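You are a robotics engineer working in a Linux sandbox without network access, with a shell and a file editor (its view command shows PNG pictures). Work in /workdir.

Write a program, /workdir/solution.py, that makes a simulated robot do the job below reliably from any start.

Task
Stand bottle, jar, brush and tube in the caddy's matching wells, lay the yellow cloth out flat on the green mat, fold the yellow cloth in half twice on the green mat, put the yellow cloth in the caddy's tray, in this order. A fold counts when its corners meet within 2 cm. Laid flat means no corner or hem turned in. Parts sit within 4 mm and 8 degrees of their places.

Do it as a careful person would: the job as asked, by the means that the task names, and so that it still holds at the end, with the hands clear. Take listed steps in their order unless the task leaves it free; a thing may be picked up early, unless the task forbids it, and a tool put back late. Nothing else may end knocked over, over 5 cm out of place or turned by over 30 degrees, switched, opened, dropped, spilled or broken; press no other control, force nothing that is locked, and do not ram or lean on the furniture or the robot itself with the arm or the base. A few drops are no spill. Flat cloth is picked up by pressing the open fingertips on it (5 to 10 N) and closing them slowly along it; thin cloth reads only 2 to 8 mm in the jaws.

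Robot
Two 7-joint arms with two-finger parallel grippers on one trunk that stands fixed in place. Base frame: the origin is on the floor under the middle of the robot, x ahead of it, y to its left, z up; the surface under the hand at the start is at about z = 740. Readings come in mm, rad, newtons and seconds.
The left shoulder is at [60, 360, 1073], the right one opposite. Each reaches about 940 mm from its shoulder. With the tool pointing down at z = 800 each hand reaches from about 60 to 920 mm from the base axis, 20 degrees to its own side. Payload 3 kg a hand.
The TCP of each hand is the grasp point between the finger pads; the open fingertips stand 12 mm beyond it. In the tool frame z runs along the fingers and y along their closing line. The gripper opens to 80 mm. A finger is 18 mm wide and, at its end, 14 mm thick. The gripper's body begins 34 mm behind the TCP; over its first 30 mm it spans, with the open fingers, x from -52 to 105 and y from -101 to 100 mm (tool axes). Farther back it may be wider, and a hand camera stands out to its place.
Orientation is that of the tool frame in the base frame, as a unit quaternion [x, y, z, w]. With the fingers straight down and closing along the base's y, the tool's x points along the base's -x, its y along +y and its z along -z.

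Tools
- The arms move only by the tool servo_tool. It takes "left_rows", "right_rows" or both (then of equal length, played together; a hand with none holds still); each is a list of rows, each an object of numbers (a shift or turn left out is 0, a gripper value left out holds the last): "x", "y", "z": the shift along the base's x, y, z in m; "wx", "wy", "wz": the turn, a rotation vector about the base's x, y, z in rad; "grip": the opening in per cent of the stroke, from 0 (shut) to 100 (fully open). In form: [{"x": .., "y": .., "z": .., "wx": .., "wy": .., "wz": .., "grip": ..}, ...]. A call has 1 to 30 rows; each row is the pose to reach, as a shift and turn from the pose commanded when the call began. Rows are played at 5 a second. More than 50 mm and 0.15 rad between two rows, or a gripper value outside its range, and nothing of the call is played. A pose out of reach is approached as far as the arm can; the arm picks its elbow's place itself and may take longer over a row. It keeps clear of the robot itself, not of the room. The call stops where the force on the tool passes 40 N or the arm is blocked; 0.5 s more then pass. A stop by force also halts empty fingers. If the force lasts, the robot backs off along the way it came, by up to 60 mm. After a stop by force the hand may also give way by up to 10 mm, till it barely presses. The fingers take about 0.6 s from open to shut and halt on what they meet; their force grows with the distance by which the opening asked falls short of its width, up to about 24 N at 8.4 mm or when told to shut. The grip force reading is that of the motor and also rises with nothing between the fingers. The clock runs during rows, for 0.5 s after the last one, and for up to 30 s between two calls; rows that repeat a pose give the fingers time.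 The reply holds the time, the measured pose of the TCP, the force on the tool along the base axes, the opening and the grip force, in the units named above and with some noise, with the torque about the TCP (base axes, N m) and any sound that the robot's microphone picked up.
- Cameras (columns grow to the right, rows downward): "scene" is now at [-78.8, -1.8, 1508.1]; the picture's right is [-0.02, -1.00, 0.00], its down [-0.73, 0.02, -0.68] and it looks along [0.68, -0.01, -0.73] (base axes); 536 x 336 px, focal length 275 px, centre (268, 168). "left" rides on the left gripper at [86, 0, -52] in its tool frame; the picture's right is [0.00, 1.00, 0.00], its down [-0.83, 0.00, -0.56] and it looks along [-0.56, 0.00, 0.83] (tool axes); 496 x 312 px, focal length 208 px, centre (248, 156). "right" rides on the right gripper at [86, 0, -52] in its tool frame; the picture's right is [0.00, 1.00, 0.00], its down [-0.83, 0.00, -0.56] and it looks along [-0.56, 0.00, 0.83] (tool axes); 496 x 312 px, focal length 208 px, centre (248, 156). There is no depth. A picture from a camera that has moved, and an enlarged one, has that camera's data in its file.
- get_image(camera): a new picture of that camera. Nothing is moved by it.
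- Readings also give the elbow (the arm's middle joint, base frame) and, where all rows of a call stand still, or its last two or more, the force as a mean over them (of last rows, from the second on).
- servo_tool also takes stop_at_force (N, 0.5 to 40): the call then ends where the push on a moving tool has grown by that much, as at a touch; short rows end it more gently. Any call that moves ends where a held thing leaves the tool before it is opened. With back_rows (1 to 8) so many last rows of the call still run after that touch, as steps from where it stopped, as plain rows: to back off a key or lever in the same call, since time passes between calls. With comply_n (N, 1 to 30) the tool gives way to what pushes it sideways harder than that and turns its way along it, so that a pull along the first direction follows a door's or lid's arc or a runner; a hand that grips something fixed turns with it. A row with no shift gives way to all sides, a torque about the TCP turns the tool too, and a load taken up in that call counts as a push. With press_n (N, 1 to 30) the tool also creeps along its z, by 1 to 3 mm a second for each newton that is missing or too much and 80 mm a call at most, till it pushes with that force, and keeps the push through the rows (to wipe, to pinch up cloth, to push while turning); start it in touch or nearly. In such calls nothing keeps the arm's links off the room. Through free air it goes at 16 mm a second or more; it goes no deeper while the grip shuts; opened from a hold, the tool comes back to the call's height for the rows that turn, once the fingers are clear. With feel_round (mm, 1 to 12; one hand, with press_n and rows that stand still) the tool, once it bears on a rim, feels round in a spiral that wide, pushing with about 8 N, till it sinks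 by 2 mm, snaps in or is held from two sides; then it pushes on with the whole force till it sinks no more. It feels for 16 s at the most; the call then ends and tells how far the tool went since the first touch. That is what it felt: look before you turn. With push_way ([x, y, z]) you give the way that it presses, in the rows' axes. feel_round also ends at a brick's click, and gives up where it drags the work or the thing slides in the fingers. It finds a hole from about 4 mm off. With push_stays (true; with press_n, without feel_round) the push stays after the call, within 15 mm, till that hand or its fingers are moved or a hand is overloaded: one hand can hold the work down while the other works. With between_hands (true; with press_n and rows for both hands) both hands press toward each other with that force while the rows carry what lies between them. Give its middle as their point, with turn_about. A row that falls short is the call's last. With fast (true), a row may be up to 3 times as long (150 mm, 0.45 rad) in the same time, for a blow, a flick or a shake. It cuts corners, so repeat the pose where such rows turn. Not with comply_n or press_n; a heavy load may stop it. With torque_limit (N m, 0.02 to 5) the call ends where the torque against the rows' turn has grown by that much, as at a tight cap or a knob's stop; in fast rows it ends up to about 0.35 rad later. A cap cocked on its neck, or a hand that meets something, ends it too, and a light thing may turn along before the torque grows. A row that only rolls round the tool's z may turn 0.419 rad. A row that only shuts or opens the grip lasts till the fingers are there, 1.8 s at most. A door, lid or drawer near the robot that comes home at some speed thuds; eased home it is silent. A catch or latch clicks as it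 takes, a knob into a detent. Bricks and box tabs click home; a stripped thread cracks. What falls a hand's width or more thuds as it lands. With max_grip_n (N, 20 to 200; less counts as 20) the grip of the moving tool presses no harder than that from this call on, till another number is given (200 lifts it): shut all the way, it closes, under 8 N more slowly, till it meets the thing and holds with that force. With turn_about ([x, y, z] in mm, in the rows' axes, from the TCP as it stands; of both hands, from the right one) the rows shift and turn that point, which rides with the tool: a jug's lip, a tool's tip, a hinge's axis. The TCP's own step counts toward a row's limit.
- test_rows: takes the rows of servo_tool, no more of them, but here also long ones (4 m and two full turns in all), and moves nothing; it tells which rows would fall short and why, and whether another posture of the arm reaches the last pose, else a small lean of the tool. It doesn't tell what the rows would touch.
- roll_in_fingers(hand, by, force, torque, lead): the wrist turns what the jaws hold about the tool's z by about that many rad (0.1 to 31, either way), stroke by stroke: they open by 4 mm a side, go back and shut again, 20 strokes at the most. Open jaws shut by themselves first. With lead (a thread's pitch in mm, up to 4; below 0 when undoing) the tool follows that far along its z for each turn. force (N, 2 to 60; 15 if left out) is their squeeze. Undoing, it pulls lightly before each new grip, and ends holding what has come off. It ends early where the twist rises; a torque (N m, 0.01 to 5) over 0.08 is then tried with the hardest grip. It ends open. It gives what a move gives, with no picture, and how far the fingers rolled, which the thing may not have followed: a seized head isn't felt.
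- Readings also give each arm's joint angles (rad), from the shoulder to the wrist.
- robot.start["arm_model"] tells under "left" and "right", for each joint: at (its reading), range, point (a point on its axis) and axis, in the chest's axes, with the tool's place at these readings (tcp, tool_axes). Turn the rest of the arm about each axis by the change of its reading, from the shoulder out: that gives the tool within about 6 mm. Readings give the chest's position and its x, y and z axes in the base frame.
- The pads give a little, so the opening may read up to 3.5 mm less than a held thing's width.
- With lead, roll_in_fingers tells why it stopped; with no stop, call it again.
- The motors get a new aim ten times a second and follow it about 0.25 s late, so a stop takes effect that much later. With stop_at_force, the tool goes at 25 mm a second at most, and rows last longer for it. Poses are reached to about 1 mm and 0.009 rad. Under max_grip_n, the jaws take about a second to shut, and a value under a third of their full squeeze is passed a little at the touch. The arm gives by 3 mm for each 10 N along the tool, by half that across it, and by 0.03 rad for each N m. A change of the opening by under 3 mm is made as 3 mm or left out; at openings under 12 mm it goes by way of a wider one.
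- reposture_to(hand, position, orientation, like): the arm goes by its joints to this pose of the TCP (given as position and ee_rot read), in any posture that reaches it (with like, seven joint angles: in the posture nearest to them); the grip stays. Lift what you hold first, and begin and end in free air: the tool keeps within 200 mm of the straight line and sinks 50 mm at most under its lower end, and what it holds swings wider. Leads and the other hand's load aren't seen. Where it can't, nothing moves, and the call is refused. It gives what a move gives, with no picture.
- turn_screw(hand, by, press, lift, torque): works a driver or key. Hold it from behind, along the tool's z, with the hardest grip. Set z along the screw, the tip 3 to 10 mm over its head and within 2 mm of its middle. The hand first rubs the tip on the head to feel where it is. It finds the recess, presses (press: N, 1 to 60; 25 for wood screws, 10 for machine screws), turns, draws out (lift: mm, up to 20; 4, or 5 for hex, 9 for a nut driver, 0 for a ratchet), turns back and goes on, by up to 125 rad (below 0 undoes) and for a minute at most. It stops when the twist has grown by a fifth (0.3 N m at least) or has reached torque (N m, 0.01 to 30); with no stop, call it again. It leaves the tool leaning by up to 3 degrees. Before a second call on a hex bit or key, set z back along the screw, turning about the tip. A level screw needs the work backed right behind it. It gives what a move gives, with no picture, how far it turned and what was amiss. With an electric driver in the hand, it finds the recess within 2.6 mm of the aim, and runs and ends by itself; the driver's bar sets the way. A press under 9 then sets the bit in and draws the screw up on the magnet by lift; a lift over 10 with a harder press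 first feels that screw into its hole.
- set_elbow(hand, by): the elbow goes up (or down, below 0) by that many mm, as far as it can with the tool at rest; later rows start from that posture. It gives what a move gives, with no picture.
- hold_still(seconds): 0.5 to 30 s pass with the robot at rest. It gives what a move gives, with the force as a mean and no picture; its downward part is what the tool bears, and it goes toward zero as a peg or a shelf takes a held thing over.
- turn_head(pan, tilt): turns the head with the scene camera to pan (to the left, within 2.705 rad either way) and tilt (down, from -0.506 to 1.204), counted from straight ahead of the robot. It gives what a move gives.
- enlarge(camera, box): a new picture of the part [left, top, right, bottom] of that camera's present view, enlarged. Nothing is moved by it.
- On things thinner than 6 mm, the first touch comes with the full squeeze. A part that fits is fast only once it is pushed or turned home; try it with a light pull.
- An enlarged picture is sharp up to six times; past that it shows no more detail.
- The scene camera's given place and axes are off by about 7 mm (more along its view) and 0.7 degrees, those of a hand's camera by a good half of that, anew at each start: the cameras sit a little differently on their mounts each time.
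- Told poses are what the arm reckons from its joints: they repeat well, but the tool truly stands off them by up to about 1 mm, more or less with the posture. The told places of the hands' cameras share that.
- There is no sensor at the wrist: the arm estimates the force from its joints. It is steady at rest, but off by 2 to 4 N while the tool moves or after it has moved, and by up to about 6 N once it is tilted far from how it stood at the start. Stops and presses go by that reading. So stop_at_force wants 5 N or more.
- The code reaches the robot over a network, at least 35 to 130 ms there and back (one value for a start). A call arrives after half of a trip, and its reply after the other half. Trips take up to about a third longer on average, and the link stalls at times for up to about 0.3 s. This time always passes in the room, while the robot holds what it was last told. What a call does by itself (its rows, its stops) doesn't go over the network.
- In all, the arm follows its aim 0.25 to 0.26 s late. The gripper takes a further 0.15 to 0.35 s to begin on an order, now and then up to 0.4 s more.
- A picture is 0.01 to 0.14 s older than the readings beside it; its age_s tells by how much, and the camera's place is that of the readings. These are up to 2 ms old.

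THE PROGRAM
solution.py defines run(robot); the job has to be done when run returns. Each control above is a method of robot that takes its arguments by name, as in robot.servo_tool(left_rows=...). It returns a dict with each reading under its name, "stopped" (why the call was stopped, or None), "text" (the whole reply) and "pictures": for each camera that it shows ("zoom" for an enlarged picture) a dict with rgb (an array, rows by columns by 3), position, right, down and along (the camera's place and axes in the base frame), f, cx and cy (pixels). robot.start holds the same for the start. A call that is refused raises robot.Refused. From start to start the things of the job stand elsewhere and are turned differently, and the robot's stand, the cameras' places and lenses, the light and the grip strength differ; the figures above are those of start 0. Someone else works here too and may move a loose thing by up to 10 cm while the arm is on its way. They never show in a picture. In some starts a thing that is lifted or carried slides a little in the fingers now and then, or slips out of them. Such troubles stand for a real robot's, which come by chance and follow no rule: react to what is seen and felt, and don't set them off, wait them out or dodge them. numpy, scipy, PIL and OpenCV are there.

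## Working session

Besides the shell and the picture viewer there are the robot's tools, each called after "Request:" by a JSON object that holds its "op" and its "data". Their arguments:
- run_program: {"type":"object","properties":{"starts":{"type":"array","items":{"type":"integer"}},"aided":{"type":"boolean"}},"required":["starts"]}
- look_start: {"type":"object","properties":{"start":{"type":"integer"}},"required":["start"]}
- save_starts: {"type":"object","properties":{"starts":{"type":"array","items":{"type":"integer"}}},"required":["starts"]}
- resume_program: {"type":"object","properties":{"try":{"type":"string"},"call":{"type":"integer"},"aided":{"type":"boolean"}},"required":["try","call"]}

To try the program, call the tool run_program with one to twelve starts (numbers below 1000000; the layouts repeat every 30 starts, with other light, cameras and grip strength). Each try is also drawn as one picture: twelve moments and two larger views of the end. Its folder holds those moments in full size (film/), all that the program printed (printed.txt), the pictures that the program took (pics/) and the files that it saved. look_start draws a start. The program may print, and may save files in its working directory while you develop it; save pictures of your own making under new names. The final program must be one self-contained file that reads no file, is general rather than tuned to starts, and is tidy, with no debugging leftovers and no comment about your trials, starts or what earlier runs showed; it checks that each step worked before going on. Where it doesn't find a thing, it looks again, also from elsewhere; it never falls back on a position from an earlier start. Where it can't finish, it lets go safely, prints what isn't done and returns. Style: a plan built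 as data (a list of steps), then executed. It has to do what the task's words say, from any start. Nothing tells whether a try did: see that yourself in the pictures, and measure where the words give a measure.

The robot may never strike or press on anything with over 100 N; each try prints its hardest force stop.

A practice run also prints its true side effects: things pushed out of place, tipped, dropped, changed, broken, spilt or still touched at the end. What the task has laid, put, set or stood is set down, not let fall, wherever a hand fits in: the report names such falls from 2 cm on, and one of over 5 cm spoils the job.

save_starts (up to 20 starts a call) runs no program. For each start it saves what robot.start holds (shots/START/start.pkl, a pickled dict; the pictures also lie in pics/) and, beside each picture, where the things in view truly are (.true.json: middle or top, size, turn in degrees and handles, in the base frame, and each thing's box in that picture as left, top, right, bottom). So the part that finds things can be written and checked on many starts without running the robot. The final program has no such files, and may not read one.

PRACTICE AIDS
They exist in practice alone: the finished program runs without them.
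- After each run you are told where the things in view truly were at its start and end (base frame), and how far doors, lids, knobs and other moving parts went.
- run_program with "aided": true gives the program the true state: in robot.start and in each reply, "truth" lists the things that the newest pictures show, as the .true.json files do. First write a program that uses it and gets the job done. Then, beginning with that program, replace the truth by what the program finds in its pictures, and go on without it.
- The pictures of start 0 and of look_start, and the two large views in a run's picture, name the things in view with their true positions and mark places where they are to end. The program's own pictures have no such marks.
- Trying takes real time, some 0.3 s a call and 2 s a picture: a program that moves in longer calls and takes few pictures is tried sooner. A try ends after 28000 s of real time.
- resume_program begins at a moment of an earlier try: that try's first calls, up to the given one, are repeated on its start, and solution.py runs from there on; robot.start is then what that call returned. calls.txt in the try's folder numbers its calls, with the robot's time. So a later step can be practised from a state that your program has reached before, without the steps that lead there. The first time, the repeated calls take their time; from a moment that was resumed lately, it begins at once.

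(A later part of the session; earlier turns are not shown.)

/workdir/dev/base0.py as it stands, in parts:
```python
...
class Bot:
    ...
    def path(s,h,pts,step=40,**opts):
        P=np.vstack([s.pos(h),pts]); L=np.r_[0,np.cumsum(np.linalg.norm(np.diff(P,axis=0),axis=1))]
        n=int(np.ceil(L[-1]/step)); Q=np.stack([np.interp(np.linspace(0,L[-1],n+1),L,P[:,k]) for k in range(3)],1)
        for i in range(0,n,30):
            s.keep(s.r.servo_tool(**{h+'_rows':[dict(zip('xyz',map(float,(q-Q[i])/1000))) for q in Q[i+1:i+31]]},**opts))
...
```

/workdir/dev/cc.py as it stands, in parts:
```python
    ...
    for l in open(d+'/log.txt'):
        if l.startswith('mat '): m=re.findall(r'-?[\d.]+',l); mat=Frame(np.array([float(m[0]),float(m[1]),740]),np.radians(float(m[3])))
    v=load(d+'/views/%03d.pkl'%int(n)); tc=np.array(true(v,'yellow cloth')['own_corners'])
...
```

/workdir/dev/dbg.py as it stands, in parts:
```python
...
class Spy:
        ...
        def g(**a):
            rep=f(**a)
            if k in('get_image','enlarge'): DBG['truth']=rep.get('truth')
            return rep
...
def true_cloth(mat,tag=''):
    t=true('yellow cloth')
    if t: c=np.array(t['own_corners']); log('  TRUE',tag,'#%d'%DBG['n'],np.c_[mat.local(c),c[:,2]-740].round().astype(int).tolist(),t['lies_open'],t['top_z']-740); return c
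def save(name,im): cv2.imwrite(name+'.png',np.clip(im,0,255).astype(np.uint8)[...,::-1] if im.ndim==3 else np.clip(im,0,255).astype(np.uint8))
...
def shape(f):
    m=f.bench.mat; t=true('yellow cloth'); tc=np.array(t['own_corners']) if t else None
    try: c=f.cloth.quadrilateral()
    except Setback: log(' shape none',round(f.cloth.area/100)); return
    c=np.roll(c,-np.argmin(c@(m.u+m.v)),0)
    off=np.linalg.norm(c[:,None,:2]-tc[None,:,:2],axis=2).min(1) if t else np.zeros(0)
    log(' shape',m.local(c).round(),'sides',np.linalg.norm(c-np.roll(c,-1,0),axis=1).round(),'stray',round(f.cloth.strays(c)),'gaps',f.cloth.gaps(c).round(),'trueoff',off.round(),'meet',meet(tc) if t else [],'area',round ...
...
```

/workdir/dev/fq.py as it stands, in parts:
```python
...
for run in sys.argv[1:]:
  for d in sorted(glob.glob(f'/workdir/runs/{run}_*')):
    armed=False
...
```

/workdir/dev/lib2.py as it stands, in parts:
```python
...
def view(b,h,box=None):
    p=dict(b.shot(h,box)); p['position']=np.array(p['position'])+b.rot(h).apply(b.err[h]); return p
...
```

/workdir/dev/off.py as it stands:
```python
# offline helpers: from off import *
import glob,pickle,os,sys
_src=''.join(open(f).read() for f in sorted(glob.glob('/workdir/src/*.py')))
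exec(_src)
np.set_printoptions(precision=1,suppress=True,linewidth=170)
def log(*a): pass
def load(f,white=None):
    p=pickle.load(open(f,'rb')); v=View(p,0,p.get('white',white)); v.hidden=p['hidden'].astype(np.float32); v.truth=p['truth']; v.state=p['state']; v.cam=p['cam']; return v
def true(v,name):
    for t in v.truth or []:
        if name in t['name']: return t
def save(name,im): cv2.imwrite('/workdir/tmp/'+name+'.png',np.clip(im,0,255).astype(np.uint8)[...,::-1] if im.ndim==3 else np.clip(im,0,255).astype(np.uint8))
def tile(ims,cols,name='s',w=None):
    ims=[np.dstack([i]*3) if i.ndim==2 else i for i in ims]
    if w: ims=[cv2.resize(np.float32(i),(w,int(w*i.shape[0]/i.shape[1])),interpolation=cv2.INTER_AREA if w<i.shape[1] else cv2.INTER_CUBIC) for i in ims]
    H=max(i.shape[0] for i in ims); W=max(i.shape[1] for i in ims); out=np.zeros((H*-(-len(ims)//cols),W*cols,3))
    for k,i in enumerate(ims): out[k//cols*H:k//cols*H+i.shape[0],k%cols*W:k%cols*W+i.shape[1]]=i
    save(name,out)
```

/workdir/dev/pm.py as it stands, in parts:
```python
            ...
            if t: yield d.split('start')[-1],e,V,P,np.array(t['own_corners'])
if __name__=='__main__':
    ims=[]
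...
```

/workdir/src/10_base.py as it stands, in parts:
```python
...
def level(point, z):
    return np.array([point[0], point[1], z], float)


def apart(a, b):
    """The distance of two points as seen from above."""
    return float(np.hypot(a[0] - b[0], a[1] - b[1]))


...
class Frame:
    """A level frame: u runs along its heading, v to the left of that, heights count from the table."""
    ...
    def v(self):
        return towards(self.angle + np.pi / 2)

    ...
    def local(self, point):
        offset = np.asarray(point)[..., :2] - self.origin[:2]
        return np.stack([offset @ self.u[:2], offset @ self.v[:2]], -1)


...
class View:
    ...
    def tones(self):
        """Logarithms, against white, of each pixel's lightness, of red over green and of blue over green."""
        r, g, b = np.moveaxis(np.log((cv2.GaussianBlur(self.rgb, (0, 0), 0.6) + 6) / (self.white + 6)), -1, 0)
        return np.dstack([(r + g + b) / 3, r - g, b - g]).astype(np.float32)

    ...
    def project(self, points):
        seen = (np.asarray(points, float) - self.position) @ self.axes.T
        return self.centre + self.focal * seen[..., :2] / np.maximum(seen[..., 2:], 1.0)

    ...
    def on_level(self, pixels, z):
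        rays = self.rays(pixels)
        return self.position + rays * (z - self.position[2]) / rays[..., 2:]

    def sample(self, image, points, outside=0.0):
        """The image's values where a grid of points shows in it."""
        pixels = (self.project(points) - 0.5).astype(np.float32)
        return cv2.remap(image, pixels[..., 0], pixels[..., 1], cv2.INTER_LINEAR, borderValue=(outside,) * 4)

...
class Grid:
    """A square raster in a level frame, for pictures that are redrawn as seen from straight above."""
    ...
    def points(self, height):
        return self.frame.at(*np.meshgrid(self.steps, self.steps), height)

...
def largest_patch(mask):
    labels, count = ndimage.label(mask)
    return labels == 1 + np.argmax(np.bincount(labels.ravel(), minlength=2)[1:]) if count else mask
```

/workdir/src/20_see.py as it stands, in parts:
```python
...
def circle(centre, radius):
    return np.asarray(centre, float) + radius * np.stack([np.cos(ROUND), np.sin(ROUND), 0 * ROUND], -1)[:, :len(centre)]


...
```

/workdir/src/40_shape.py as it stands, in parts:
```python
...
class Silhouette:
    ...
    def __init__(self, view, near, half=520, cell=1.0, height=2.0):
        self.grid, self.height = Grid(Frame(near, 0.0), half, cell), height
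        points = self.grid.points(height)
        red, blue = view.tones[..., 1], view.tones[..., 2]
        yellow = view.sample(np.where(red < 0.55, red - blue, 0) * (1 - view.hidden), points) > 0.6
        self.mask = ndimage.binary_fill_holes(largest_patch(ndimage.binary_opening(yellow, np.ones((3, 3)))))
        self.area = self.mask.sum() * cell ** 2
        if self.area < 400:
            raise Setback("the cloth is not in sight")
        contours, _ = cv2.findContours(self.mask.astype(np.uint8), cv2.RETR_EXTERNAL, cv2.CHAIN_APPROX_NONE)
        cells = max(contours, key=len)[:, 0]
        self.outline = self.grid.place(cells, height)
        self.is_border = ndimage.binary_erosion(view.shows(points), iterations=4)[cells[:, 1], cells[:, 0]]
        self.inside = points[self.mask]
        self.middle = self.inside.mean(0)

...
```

View /workdir/tmp/s.png

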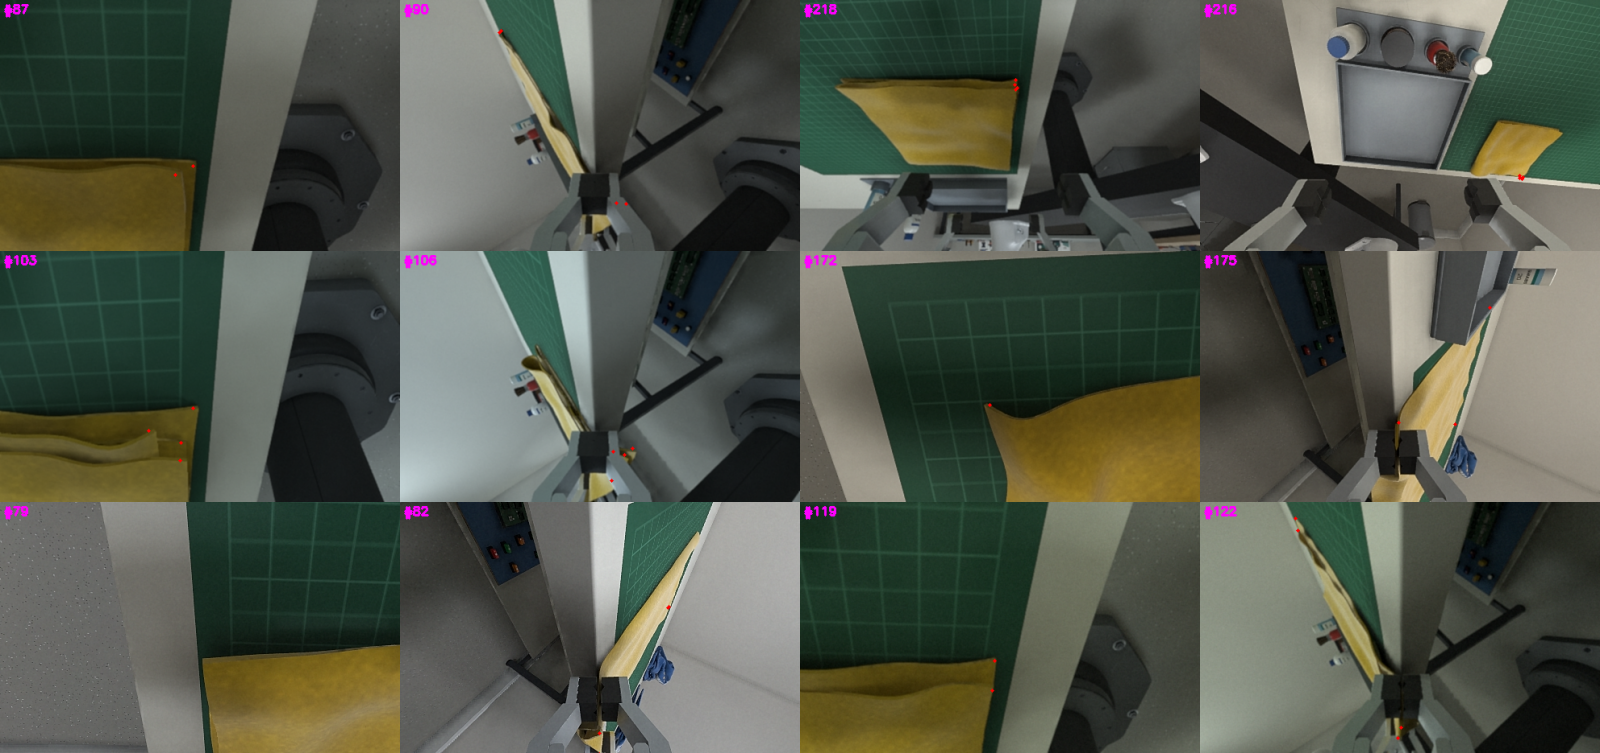

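```bash
cd /workdir && grep -h -A1 "^ hem" runs/057_start{40,48,38,46,57}/log.txt | grep -v "^--" | paste - - | cut -c1-170; cat > /tmp/m.py <<'E'
import sys; sys.path.insert(0,'/workdir/dev')
from off import *
ims=[]
for a in sys.argv[2:]:
    r,n=a.split(':'); v=load(f'/workdir/runs/{sys.argv[1]}_start{r}/views/%03d.pkl'%int(n))
    red,blue=v.tones[...,1],v.tones[...,2]; y=np.where(red<.55,red-blue,0)
    ims+= [v.rgb, np.dstack([(y>.6)*255.,np.clip(y,0,1.2)*200,v.hidden*255])]
tile(ims,4,w=400)
E
python /tmp/m.py 057 40:84 40:217 48:100 48:181
```

```text
 hem [[-268.8, -166.7], [17.4, -164.3]]	  TRUE hem #65 [[-279, 119, 9], [-267, -158, 12], [13, -161, 2], [6, 129, 1]] 0.95 17.0
 hem [[-196.3, -183.8], [-81.0, -183.3]]	  TRUE hem #87 [[-90, 111, 1], [-92, 109, 4], [-88, -177, 7], [-89, -183, 1]] 0.49 20.0
 hem [[-263.0, -231.3], [-104.6, -227.6]]	  TRUE hem #94 [[-112, 58, 1], [-113, 55, 4], [-114, -230, -8], [-116, -228, -19]] 0.49 10.0
 hem [[-254.4, -229.3], [-65.6, -230.9]]	  TRUE hem #101 [[-83, 9, 1], [-84, 6, 4], [-87, -217, -68], [-89, -207, -74]] 0.4 10.0
 hem [[-271.4, -153.3], [16.6, -163.5]]	  TRUE hem #173 [[21, -159, 1], [-267, -158, 1], [-273, 128, 5], [17, 128, 1]] 0.96 11.0
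 hem [[-239.1, -184.8], [-80.9, -182.7]]	  TRUE hem #195 [[-86, -181, 7], [-104, 109, 23], [-90, 111, 4], [-87, -182, 1]] 0.5 23.0
 hem [[-202.5, -171.0], [-85.4, -177.8]]	  TRUE hem #220 [[-90, -175, 5], [-97, -177, 6], [-97, -175, 2], [-95, -175, 10]] 0.26 26.0
 hem [[-240.1, -188.8], [-87.5, -186.9]]	  TRUE hem #231 [[-92, -185, 6], [-99, -188, 7], [-99, -186, 2], [-98, -185, 10]] 0.26 25.0
 hem [[-267.0, -170.8], [20.6, -159.2]]	  TRUE hem #56 [[-291, 117, 2], [-267, -164, 11], [19, -157, 5], [-1, 134, 1]] 0.97 11.0
 hem [[-240.0, -180.7], [-82.9, -186.2]]	  TRUE hem #78 [[-88, 118, 1], [-91, 104, 3], [-98, -185, 2], [-88, -178, 1]] 0.51 16.0
 hem [[-207.0, -168.3], [-84.3, -182.1]]	  TRUE hem #103 [[-91, -182, 1], [-103, -178, 3], [-93, -168, 8], [-103, -177, 10]] 0.26 23.0
 hem [[-262.1, -240.8], [-99.7, -230.2]]	  TRUE hem #110 [[-110, -217, -26], [-120, -224, -18], [-111, -223, -1], [-124, -234, -6]] 0.26 23.0
 hem [[-258.2, -167.2], [29.4, -154.6]]	  TRUE hem #182 [[-255, -167, 1], [-266, 125, 1], [24, 136, 5], [28, -151, 1]] 0.96 9.0
 hem [[-244.4, -184.0], [-76.2, -178.8]]	  TRUE hem #204 [[-102, 101, 17], [-94, 116, 1], [-76, -175, 4], [-107, -182, 3]] 0.54 17.0
 hem [[-239.5, -182.8], [-78.1, -184.4]]	  TRUE hem #229 [[-98, -165, 6], [-86, -173, 1], [-93, -183, 5], [-175, -28, 10]] 0.28 19.0
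 hem [[-271.1, -159.5], [21.3, -160.2]]	  TRUE hem #73 [[-271, 132, 1], [-272, -158, 5], [20, -156, 7], [17, 129, 5]] 0.97 7.0
 hem [[-235.6, -183.6], [-78.4, -179.0]]	  TRUE hem #95 [[-87, 115, 1], [-88, 111, 3], [-92, -179, 6], [-86, -178, 5]] 0.52 12.0
 hem [[-243.6, -174.6], [-80.5, -178.7]]	  TRUE hem #120 [[-89, -177, 1], [-93, -176, 3], [-86, -167, 10], [-94, -172, 9]] 0.27 20.0
 hem [[-271.2, -162.1], [19.7, -160.1]]	  TRUE hem #97 [[-278, 124, 6], [-269, -159, 8], [23, -157, 1], [11, 128, 1]] 0.95 11.0
 hem [[-205.9, -183.0], [-83.9, -179.1]]	  TRUE hem #119 [[-92, 116, 3], [-105, 112, 7], [-94, -179, 9], [-89, -180, 1]] 0.49 22.0
 hem [[-268.3, -172.7], [13.0, -162.7]]	  TRUE hem #58 [[-297, 111, 1], [-275, -163, 2], [10, -159, 3], [-26, 114, 1]] 0.95 13.0
 hem [[-228.4, -185.1], [-78.9, -180.6]]	  TRUE hem #80 [[-93, 117, 1], [-96, 117, 3], [-84, -177, 9], [-101, -164, 1]] 0.5 14.0
 hem [[-240.1, -178.2], [-79.2, -177.5]]	  TRUE hem #105 [[-87, -175, 1], [-87, -172, 3], [-91, -172, 5], [-109, -156, 18]] 0.26 18.0
```

View /workdir/tmp/s.png

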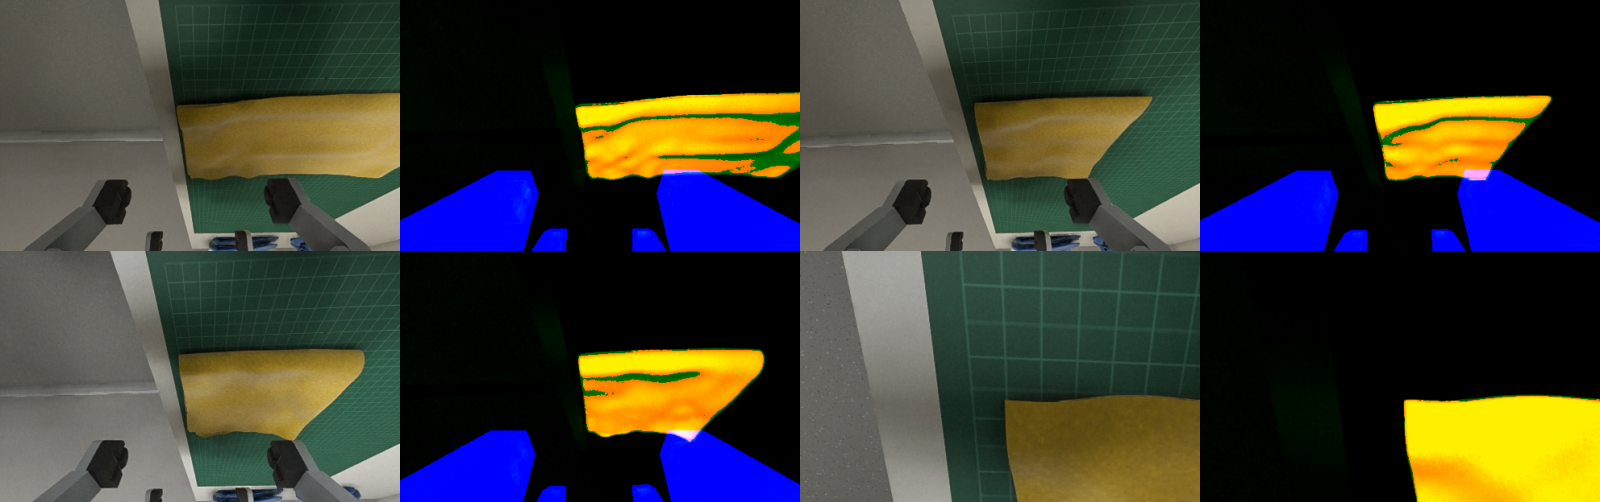

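```bash
cd /workdir && cat > /tmp/y.py <<'E'
import sys; sys.path.insert(0,'/workdir/dev')
from off import *
import re
for d in sorted(glob.glob('/workdir/runs/057_*')):
    o=[];b=[]
    ns=[int(l.split()[2][1:]) for l in open(d+'/log.txt') if 'TRUE hem' in l]
    for n in [k-j for k in ns for j in (3,2)]:
        v=load(d+'/views/%03d.pkl'%n); red,blue=v.tones[...,1],v.tones[...,2]; y=np.where(red<.55,red-blue,0)*(1-v.hidden)
        m=ndimage.binary_closing(y>.6,iterations=6); m=largest_patch(m); inner=ndimage.binary_erosion(m,iterations=3)&(v.hidden==0)
        o.append(np.percentile(y[inner],.5)); ring=ndimage.binary_dilation(m,iterations=25)&~ndimage.binary_dilation(m,iterations=4); b.append(np.percentile(y[ring],98))
    if o: print(d[-2:],'cloth min',np.min(o).round(2),np.median(o).round(2),'ground max',np.max(b).round(2),np.median(b).round(2))
E
python /tmp/y.py; cat dev/fd.py | head -20; for s in 40 48 57; do python dev/fd.py 057 $s | cut -c1-200 | head -30; done
```

```text
34 cloth min 0.43 0.5 ground max 0.55 0.5
35 cloth min 0.41 0.48 ground max 0.65 0.52
38 cloth min 0.41 0.5 ground max 0.64 0.55
39 cloth min 0.4 0.52 ground max 0.62 0.49
40 cloth min 0.42 0.48 ground max 0.61 0.53
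42 cloth min 0.39 0.5 ground max 0.61 0.54
45 cloth min 0.44 0.48 ground max 0.58 0.53
46 cloth min 0.39 0.44 ground max 0.51 0.5
48 cloth min 0.4 0.52 ground max 0.64 0.41
54 cloth min 0.41 0.46 ground max 0.6 0.53
57 cloth min 0.39 0.49 ground max 0.6 0.51
# dev/fd.py RUN [starts]: true corners through each fold, in a fixed order (near l, near r, far r, far l)
import sys,re,glob,ast,numpy as np
for d in sorted(glob.glob(f'/workdir/runs/{sys.argv[1]}_*'),key=lambda d:int(re.findall(r'start(\d+)',d)[0])):
    s=d.split('start')[-1]
    if sys.argv[2:] and s not in sys.argv[2:]: continue
    L=open(d+'/log.txt').read().split('\n')
    for i,l in enumerate(L):
        if l.startswith(' hem'):
            T={}; far=[]
            for k in L[i+1:i+24]:
                if 'TRUE' in k and k.split()[1] not in T: T[k.split()[1]]=(np.array(ast.literal_eval(re.search(r'\[\[.*\]\]',k)[0])),k.split()[2])
                if k.startswith(' far'): far.append(ast.literal_eval(re.search(r'\[.*\]',k)[0]))
                if k.startswith(' snap folded') or k.startswith('SETBACK'): break
            if 'folded' not in T: continue
            c=T['hem'][0]; o=np.argsort(c[:,1]); near=sorted(o[:2],key=lambda j:c[j,0]); fr=sorted(o[2:],key=lambda j:c[j,0])
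            f=lambda t,idx:' '.join('%d,%d,%d'%tuple(T[t][0][j]) for j in idx)
            print(f"{s} {T['hem'][1]} seen {np.round(ast.literal_eval(l[5:])).astype(int).tolist()} true {f('hem',near)} | slid {f('slid',near)} | shut {f('shut',near)} | apex {f('apex',near)}")
            print(f"     far seen {np.round(far).astype(int).tolist()} true {f('apex',fr)} | down {f('down',near)} / {f('down',fr)} | end {f('folded',near)} / {f('folded',fr)}")
40 #65 seen [[-269, -167], [17, -164]] true -267,-158,12 13,-161,2 | slid -289,-228,6 -10,-228,-6 | shut -289,-228,15 -10,-229,15 | apex -289,-185,161 -10,-186,161
     far seen [[-298, -28], [-4, -32]] true -292,-31,9 -8,-31,1 | down -293,-34,28 -15,-40,28 / -294,-14,2 -7,-22,1 | end -296,-14,4 -12,-4,7 / -299,-14,1 -7,-5,1
40 #173 seen [[-271, -153], [17, -164]] true -267,-158,1 21,-159,1 | slid -289,-210,-24 -1,-224,-12 | shut -287,-212,3 -7,-229,16 | apex -288,-185,142 -7,-186,161
     far seen [[-303, -32], [-10, -26]] true -300,-33,5 -13,-23,1 | down -298,-43,9 -17,-33,30 / -301,-12,5 -11,-12,1 | end -300,-24,23 -14,-10,7 / -301,-11,4 -12,-11,1
40 #195 seen [[-239, -185], [-81, -183]] true -87,-182,1 -86,-181,7 | slid -88,-229,-15 -88,-233,-3 | shut -92,-233,17 -93,-234,18 | apex -93,-188,164 -94,-188,165
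     far seen [[-237, -33], [-81, -32]] true -99,-34,22 -86,-33,4 | down -92,-45,37 -93,-44,37 / -86,-26,5 -88,-27,3 | end -88,-25,10 -88,-19,5 / -86,-26,6 -88,-27,2
40 #231 seen [[-240, -189], [-88, -187]] true -99,-188,7 -99,-186,2 | slid -96,-229,-18 -95,-219,-26 | shut -96,-227,12 -97,-220,7 | apex -97,-159,200 -97,-159,192
     far seen [] true -102,-157,209 -95,-159,206 | down -370,-108,32 -370,-106,23 / -375,-108,41 -367,-109,37 | end -368,-128,7 -371,-130,7 / -372,-129,14 -365,-127,8
48 #56 seen [[-267, -171], [21, -159]] true -267,-164,11 19,-157,5 | slid -284,-229,0 1,-219,4 | shut -283,-228,15 0,-220,9 | apex -284,-185,160 1,-185,153
     far seen [[-304, -28], [-12, -19]] true -305,-30,2 -16,-16,1 | down -294,-35,29 -12,-28,18 / -309,-13,5 -18,-8,1 | end -296,-14,3 -10,-16,3 / -309,-11,1 -17,-6,1
48 #78 seen [[-240, -181], [-83, -186]] true -98,-185,2 -88,-178,1 | slid -96,-227,-8 -87,-221,-8 | shut -100,-231,19 -90,-223,13 | apex -100,-185,164 -91,-185,157
     far seen [[-244, -22], [-92, -28]] true -97,-34,3 -94,-21,1 | down -107,-42,37 -98,-43,30 / -93,-27,3 -88,-16,1 | end -101,-16,10 -92,-26,11 / -92,-26,3 -88,-15,1
48 #103 seen [[-207, -168], [-84, -182]] true -103,-178,3 -91,-182,1 | slid -117,-225,-14 -105,-227,-16 | shut -120,-230,-12 -110,-231,-16 | apex -232,-211,113 -240,-204,118
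     far seen [] true -111,-150,154 -98,-158,203 | down -449,-116,7 -476,-115,5 / -402,-42,30 -371,-103,36 | end -450,-117,7 -474,-117,5 / -402,-42,32 -369,-122,6
48 #110 seen [[-262, -241], [-100, -230]] true -124,-234,-6 -120,-224,-18 | slid -105,-238,-8 -102,-227,-20 | shut -111,-243,11 -105,-240,-1 | apex -111,-150,154 -232,-211,113
     far seen [] true -98,-158,203 -240,-204,118 | down -402,-42,30 -449,-116,7 / -371,-103,36 -476,-115,5 | end -402,-42,32 -450,-117,7 / -369,-122,6 -474,-117,5
48 #182 seen [[-258, -167], [29, -155]] true -255,-167,1 28,-151,1 | slid -286,-223,-11 0,-220,-1 | shut -283,-228,16 -2,-221,10 | apex -284,-185,161 -2,-185,153
     far seen [[-294, -20], [-3, -12]] true -293,-23,1 -6,-12,5 | down -285,-27,29 -4,-21,19 / -298,-3,1 -12,17,6 | end -285,-10,16 -2,-7,3 / -298,-1,1 -11,23,4
48 #204 seen [[-244, -184], [-76, -179]] true -107,-182,3 -76,-175,4 | slid -109,-230,-12 -78,-227,-10 | shut -110,-235,7 -83,-229,16 | apex -144,-140,105 -83,-185,162
     far seen [[-231, -32], [-80, -38]] true -95,-44,17 -84,-30,1 | down -233,-104,12 -78,-52,34 / -93,-40,12 -84,-25,1 | end -233,-105,11 -74,-33,4 / -92,-36,5 -84,-24,1
48 #229 seen [[-240, -183], [-78, -184]] true -93,-183,5 -86,-173,1 | slid -95,-232,-2 -87,-221,-6 | shut -101,-238,14 -91,-222,12 | apex -102,-161,211 -91,-156,195
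     far seen [] true -190,-154,41 -103,-157,189 | down -373,-108,43 -363,-100,29 / -462,6,5 -374,-99,23 | end -373,-126,11 -368,-124,5 / -457,10,5 -374,-112,11
57 #58 seen [[-268, -173], [13, -163]] true -275,-163,2 10,-159,3 | slid -288,-233,0 -9,-228,-3 | shut -292,-229,15 -10,-228,15 | apex -292,-185,161 -11,-186,159
     far seen [[-303, -29], [-12, -29]] true -299,-31,1 -30,-45,1 | down -303,-36,28 -22,-36,28 / -303,-14,1 -28,-32,0 | end -305,-9,3 -19,-8,9 / -305,-4,1 -27,-28,1
57 #80 seen [[-228, -185], [-79, -181]] true -101,-164,1 -84,-177,9 | slid -104,-209,-12 -90,-228,-2 | shut -108,-214,6 -92,-228,15 | apex -109,-187,144 -93,-187,160
     far seen [[-237, -27], [-84, -35]] true -91,-29,3 -88,-29,1 | down -110,-53,17 -94,-49,32 / -88,-24,3 -85,-25,1 | end -107,-42,18 -89,-27,5 / -88,-23,3 -86,-24,1
57 #105 seen [[-240, -178], [-79, -178]] true -87,-175,1 -87,-172,3 | slid -88,-226,-16 -87,-225,-11 | shut -90,-229,15 -90,-229,17 | apex -89,-159,203 -90,-158,202
     far seen [] true -109,-156,188 -92,-158,201 | down -361,-106,37 -361,-105,36 / -381,-101,24 -364,-105,36 | end -353,-134,5 -354,-127,7 / -369,-120,28 -356,-126,11
```

```bash
cd /workdir && python - <<'E'
import sys; sys.path.insert(0,'/workdir/dev'); from ed import *
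sub(H,'''        yellow = view.sample(np.where(red < 0.55, red - blue, 0) * (1 - view.hidden), points) > 0.6
''','''        yellowness = np.where(red < 0.55, red - blue, 0) * (1 - view.hidden)
        sheen = ndimage.binary_erosion(yellowness > 0.28, iterations=2)
        yellow = view.sample(np.maximum(yellowness, sheen), points) > 0.6
''')
E
cat > dev/cu.py <<'E'
# close-ups after folds: list of (stage, start, n, err, view, mat, true corners)
import sys,re; sys.path.insert(0,'/workdir/dev')
from off import *
def closeups(run,tag='closeup'):
  out=[]; seen=set()
  for d in sorted(glob.glob(f'/workdir/runs/{run}_*')):
    for l in open(d+'/log.txt'):
        w=l.split()
        if l.startswith('mat '): m=re.findall(r'-?[\d.]+',l); mat=Frame(np.array([float(m[0]),float(m[1]),740]),np.radians(float(m[3])))
        if 'TRUE '+tag in l:
            n=int(w[2][1:]); v=load(d+'/views/%03d.pkl'%n); t=true(v,'yellow cloth'); tc=np.array(t['own_corners'])
            c=v.on_level(np.array(v.rgb.shape[1::-1])/2,742); o=np.argsort(np.linalg.norm(tc-c,axis=1))
            if apart(tc[o[0]],c)>45 or t['lies_open']>.7: continue
            k=2 if t['lies_open']>.4 else 4; p=tc[o[:k]]; key=(d,tuple(p.round().ravel()))
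            if key in seen: continue
            seen.add(key); out.append(dict(k=k,s=d[-2:],n=n,err=np.linalg.norm(p[:,None]-p,axis=2).max(),v=v,mat=mat,p=p,c=c))
  return sorted(out,key=lambda e:(e['k'],-e['err']))
if __name__=='__main__':
  ims=[]
  for e in [e for e in closeups(sys.argv[1],sys.argv[2]) if e['k']==int(sys.argv[3])][:int(sys.argv[4])]:
    v=e['v']; g=Grid(Frame(level(e['p'].mean(0),740),e['mat'].angle),32,.33); im=np.ascontiguousarray(v.sample(v.rgb,g.points(3))[::-1]); im=np.clip(im*200/np.percentile(im[...,0],90),0,255)
    for t in e['p']:
        p=(g.frame.local(v.on_level(v.project(t),743))+32)/.33; cv2.circle(im,(int(p[0]),len(im)-int(p[1])),1,(255,0,0),-1)
    cv2.putText(im,f"{e['s']}:{e['n']} e{e['err']:.0f} z{e['p'][:,2].max()-740:.0f}",(2,14),0,.45,(255,0,255),1); ims.append(im)
  tile(ims,8)
E
python dev/cu.py 057 closeup 2 32
```

```text
(no output)
```

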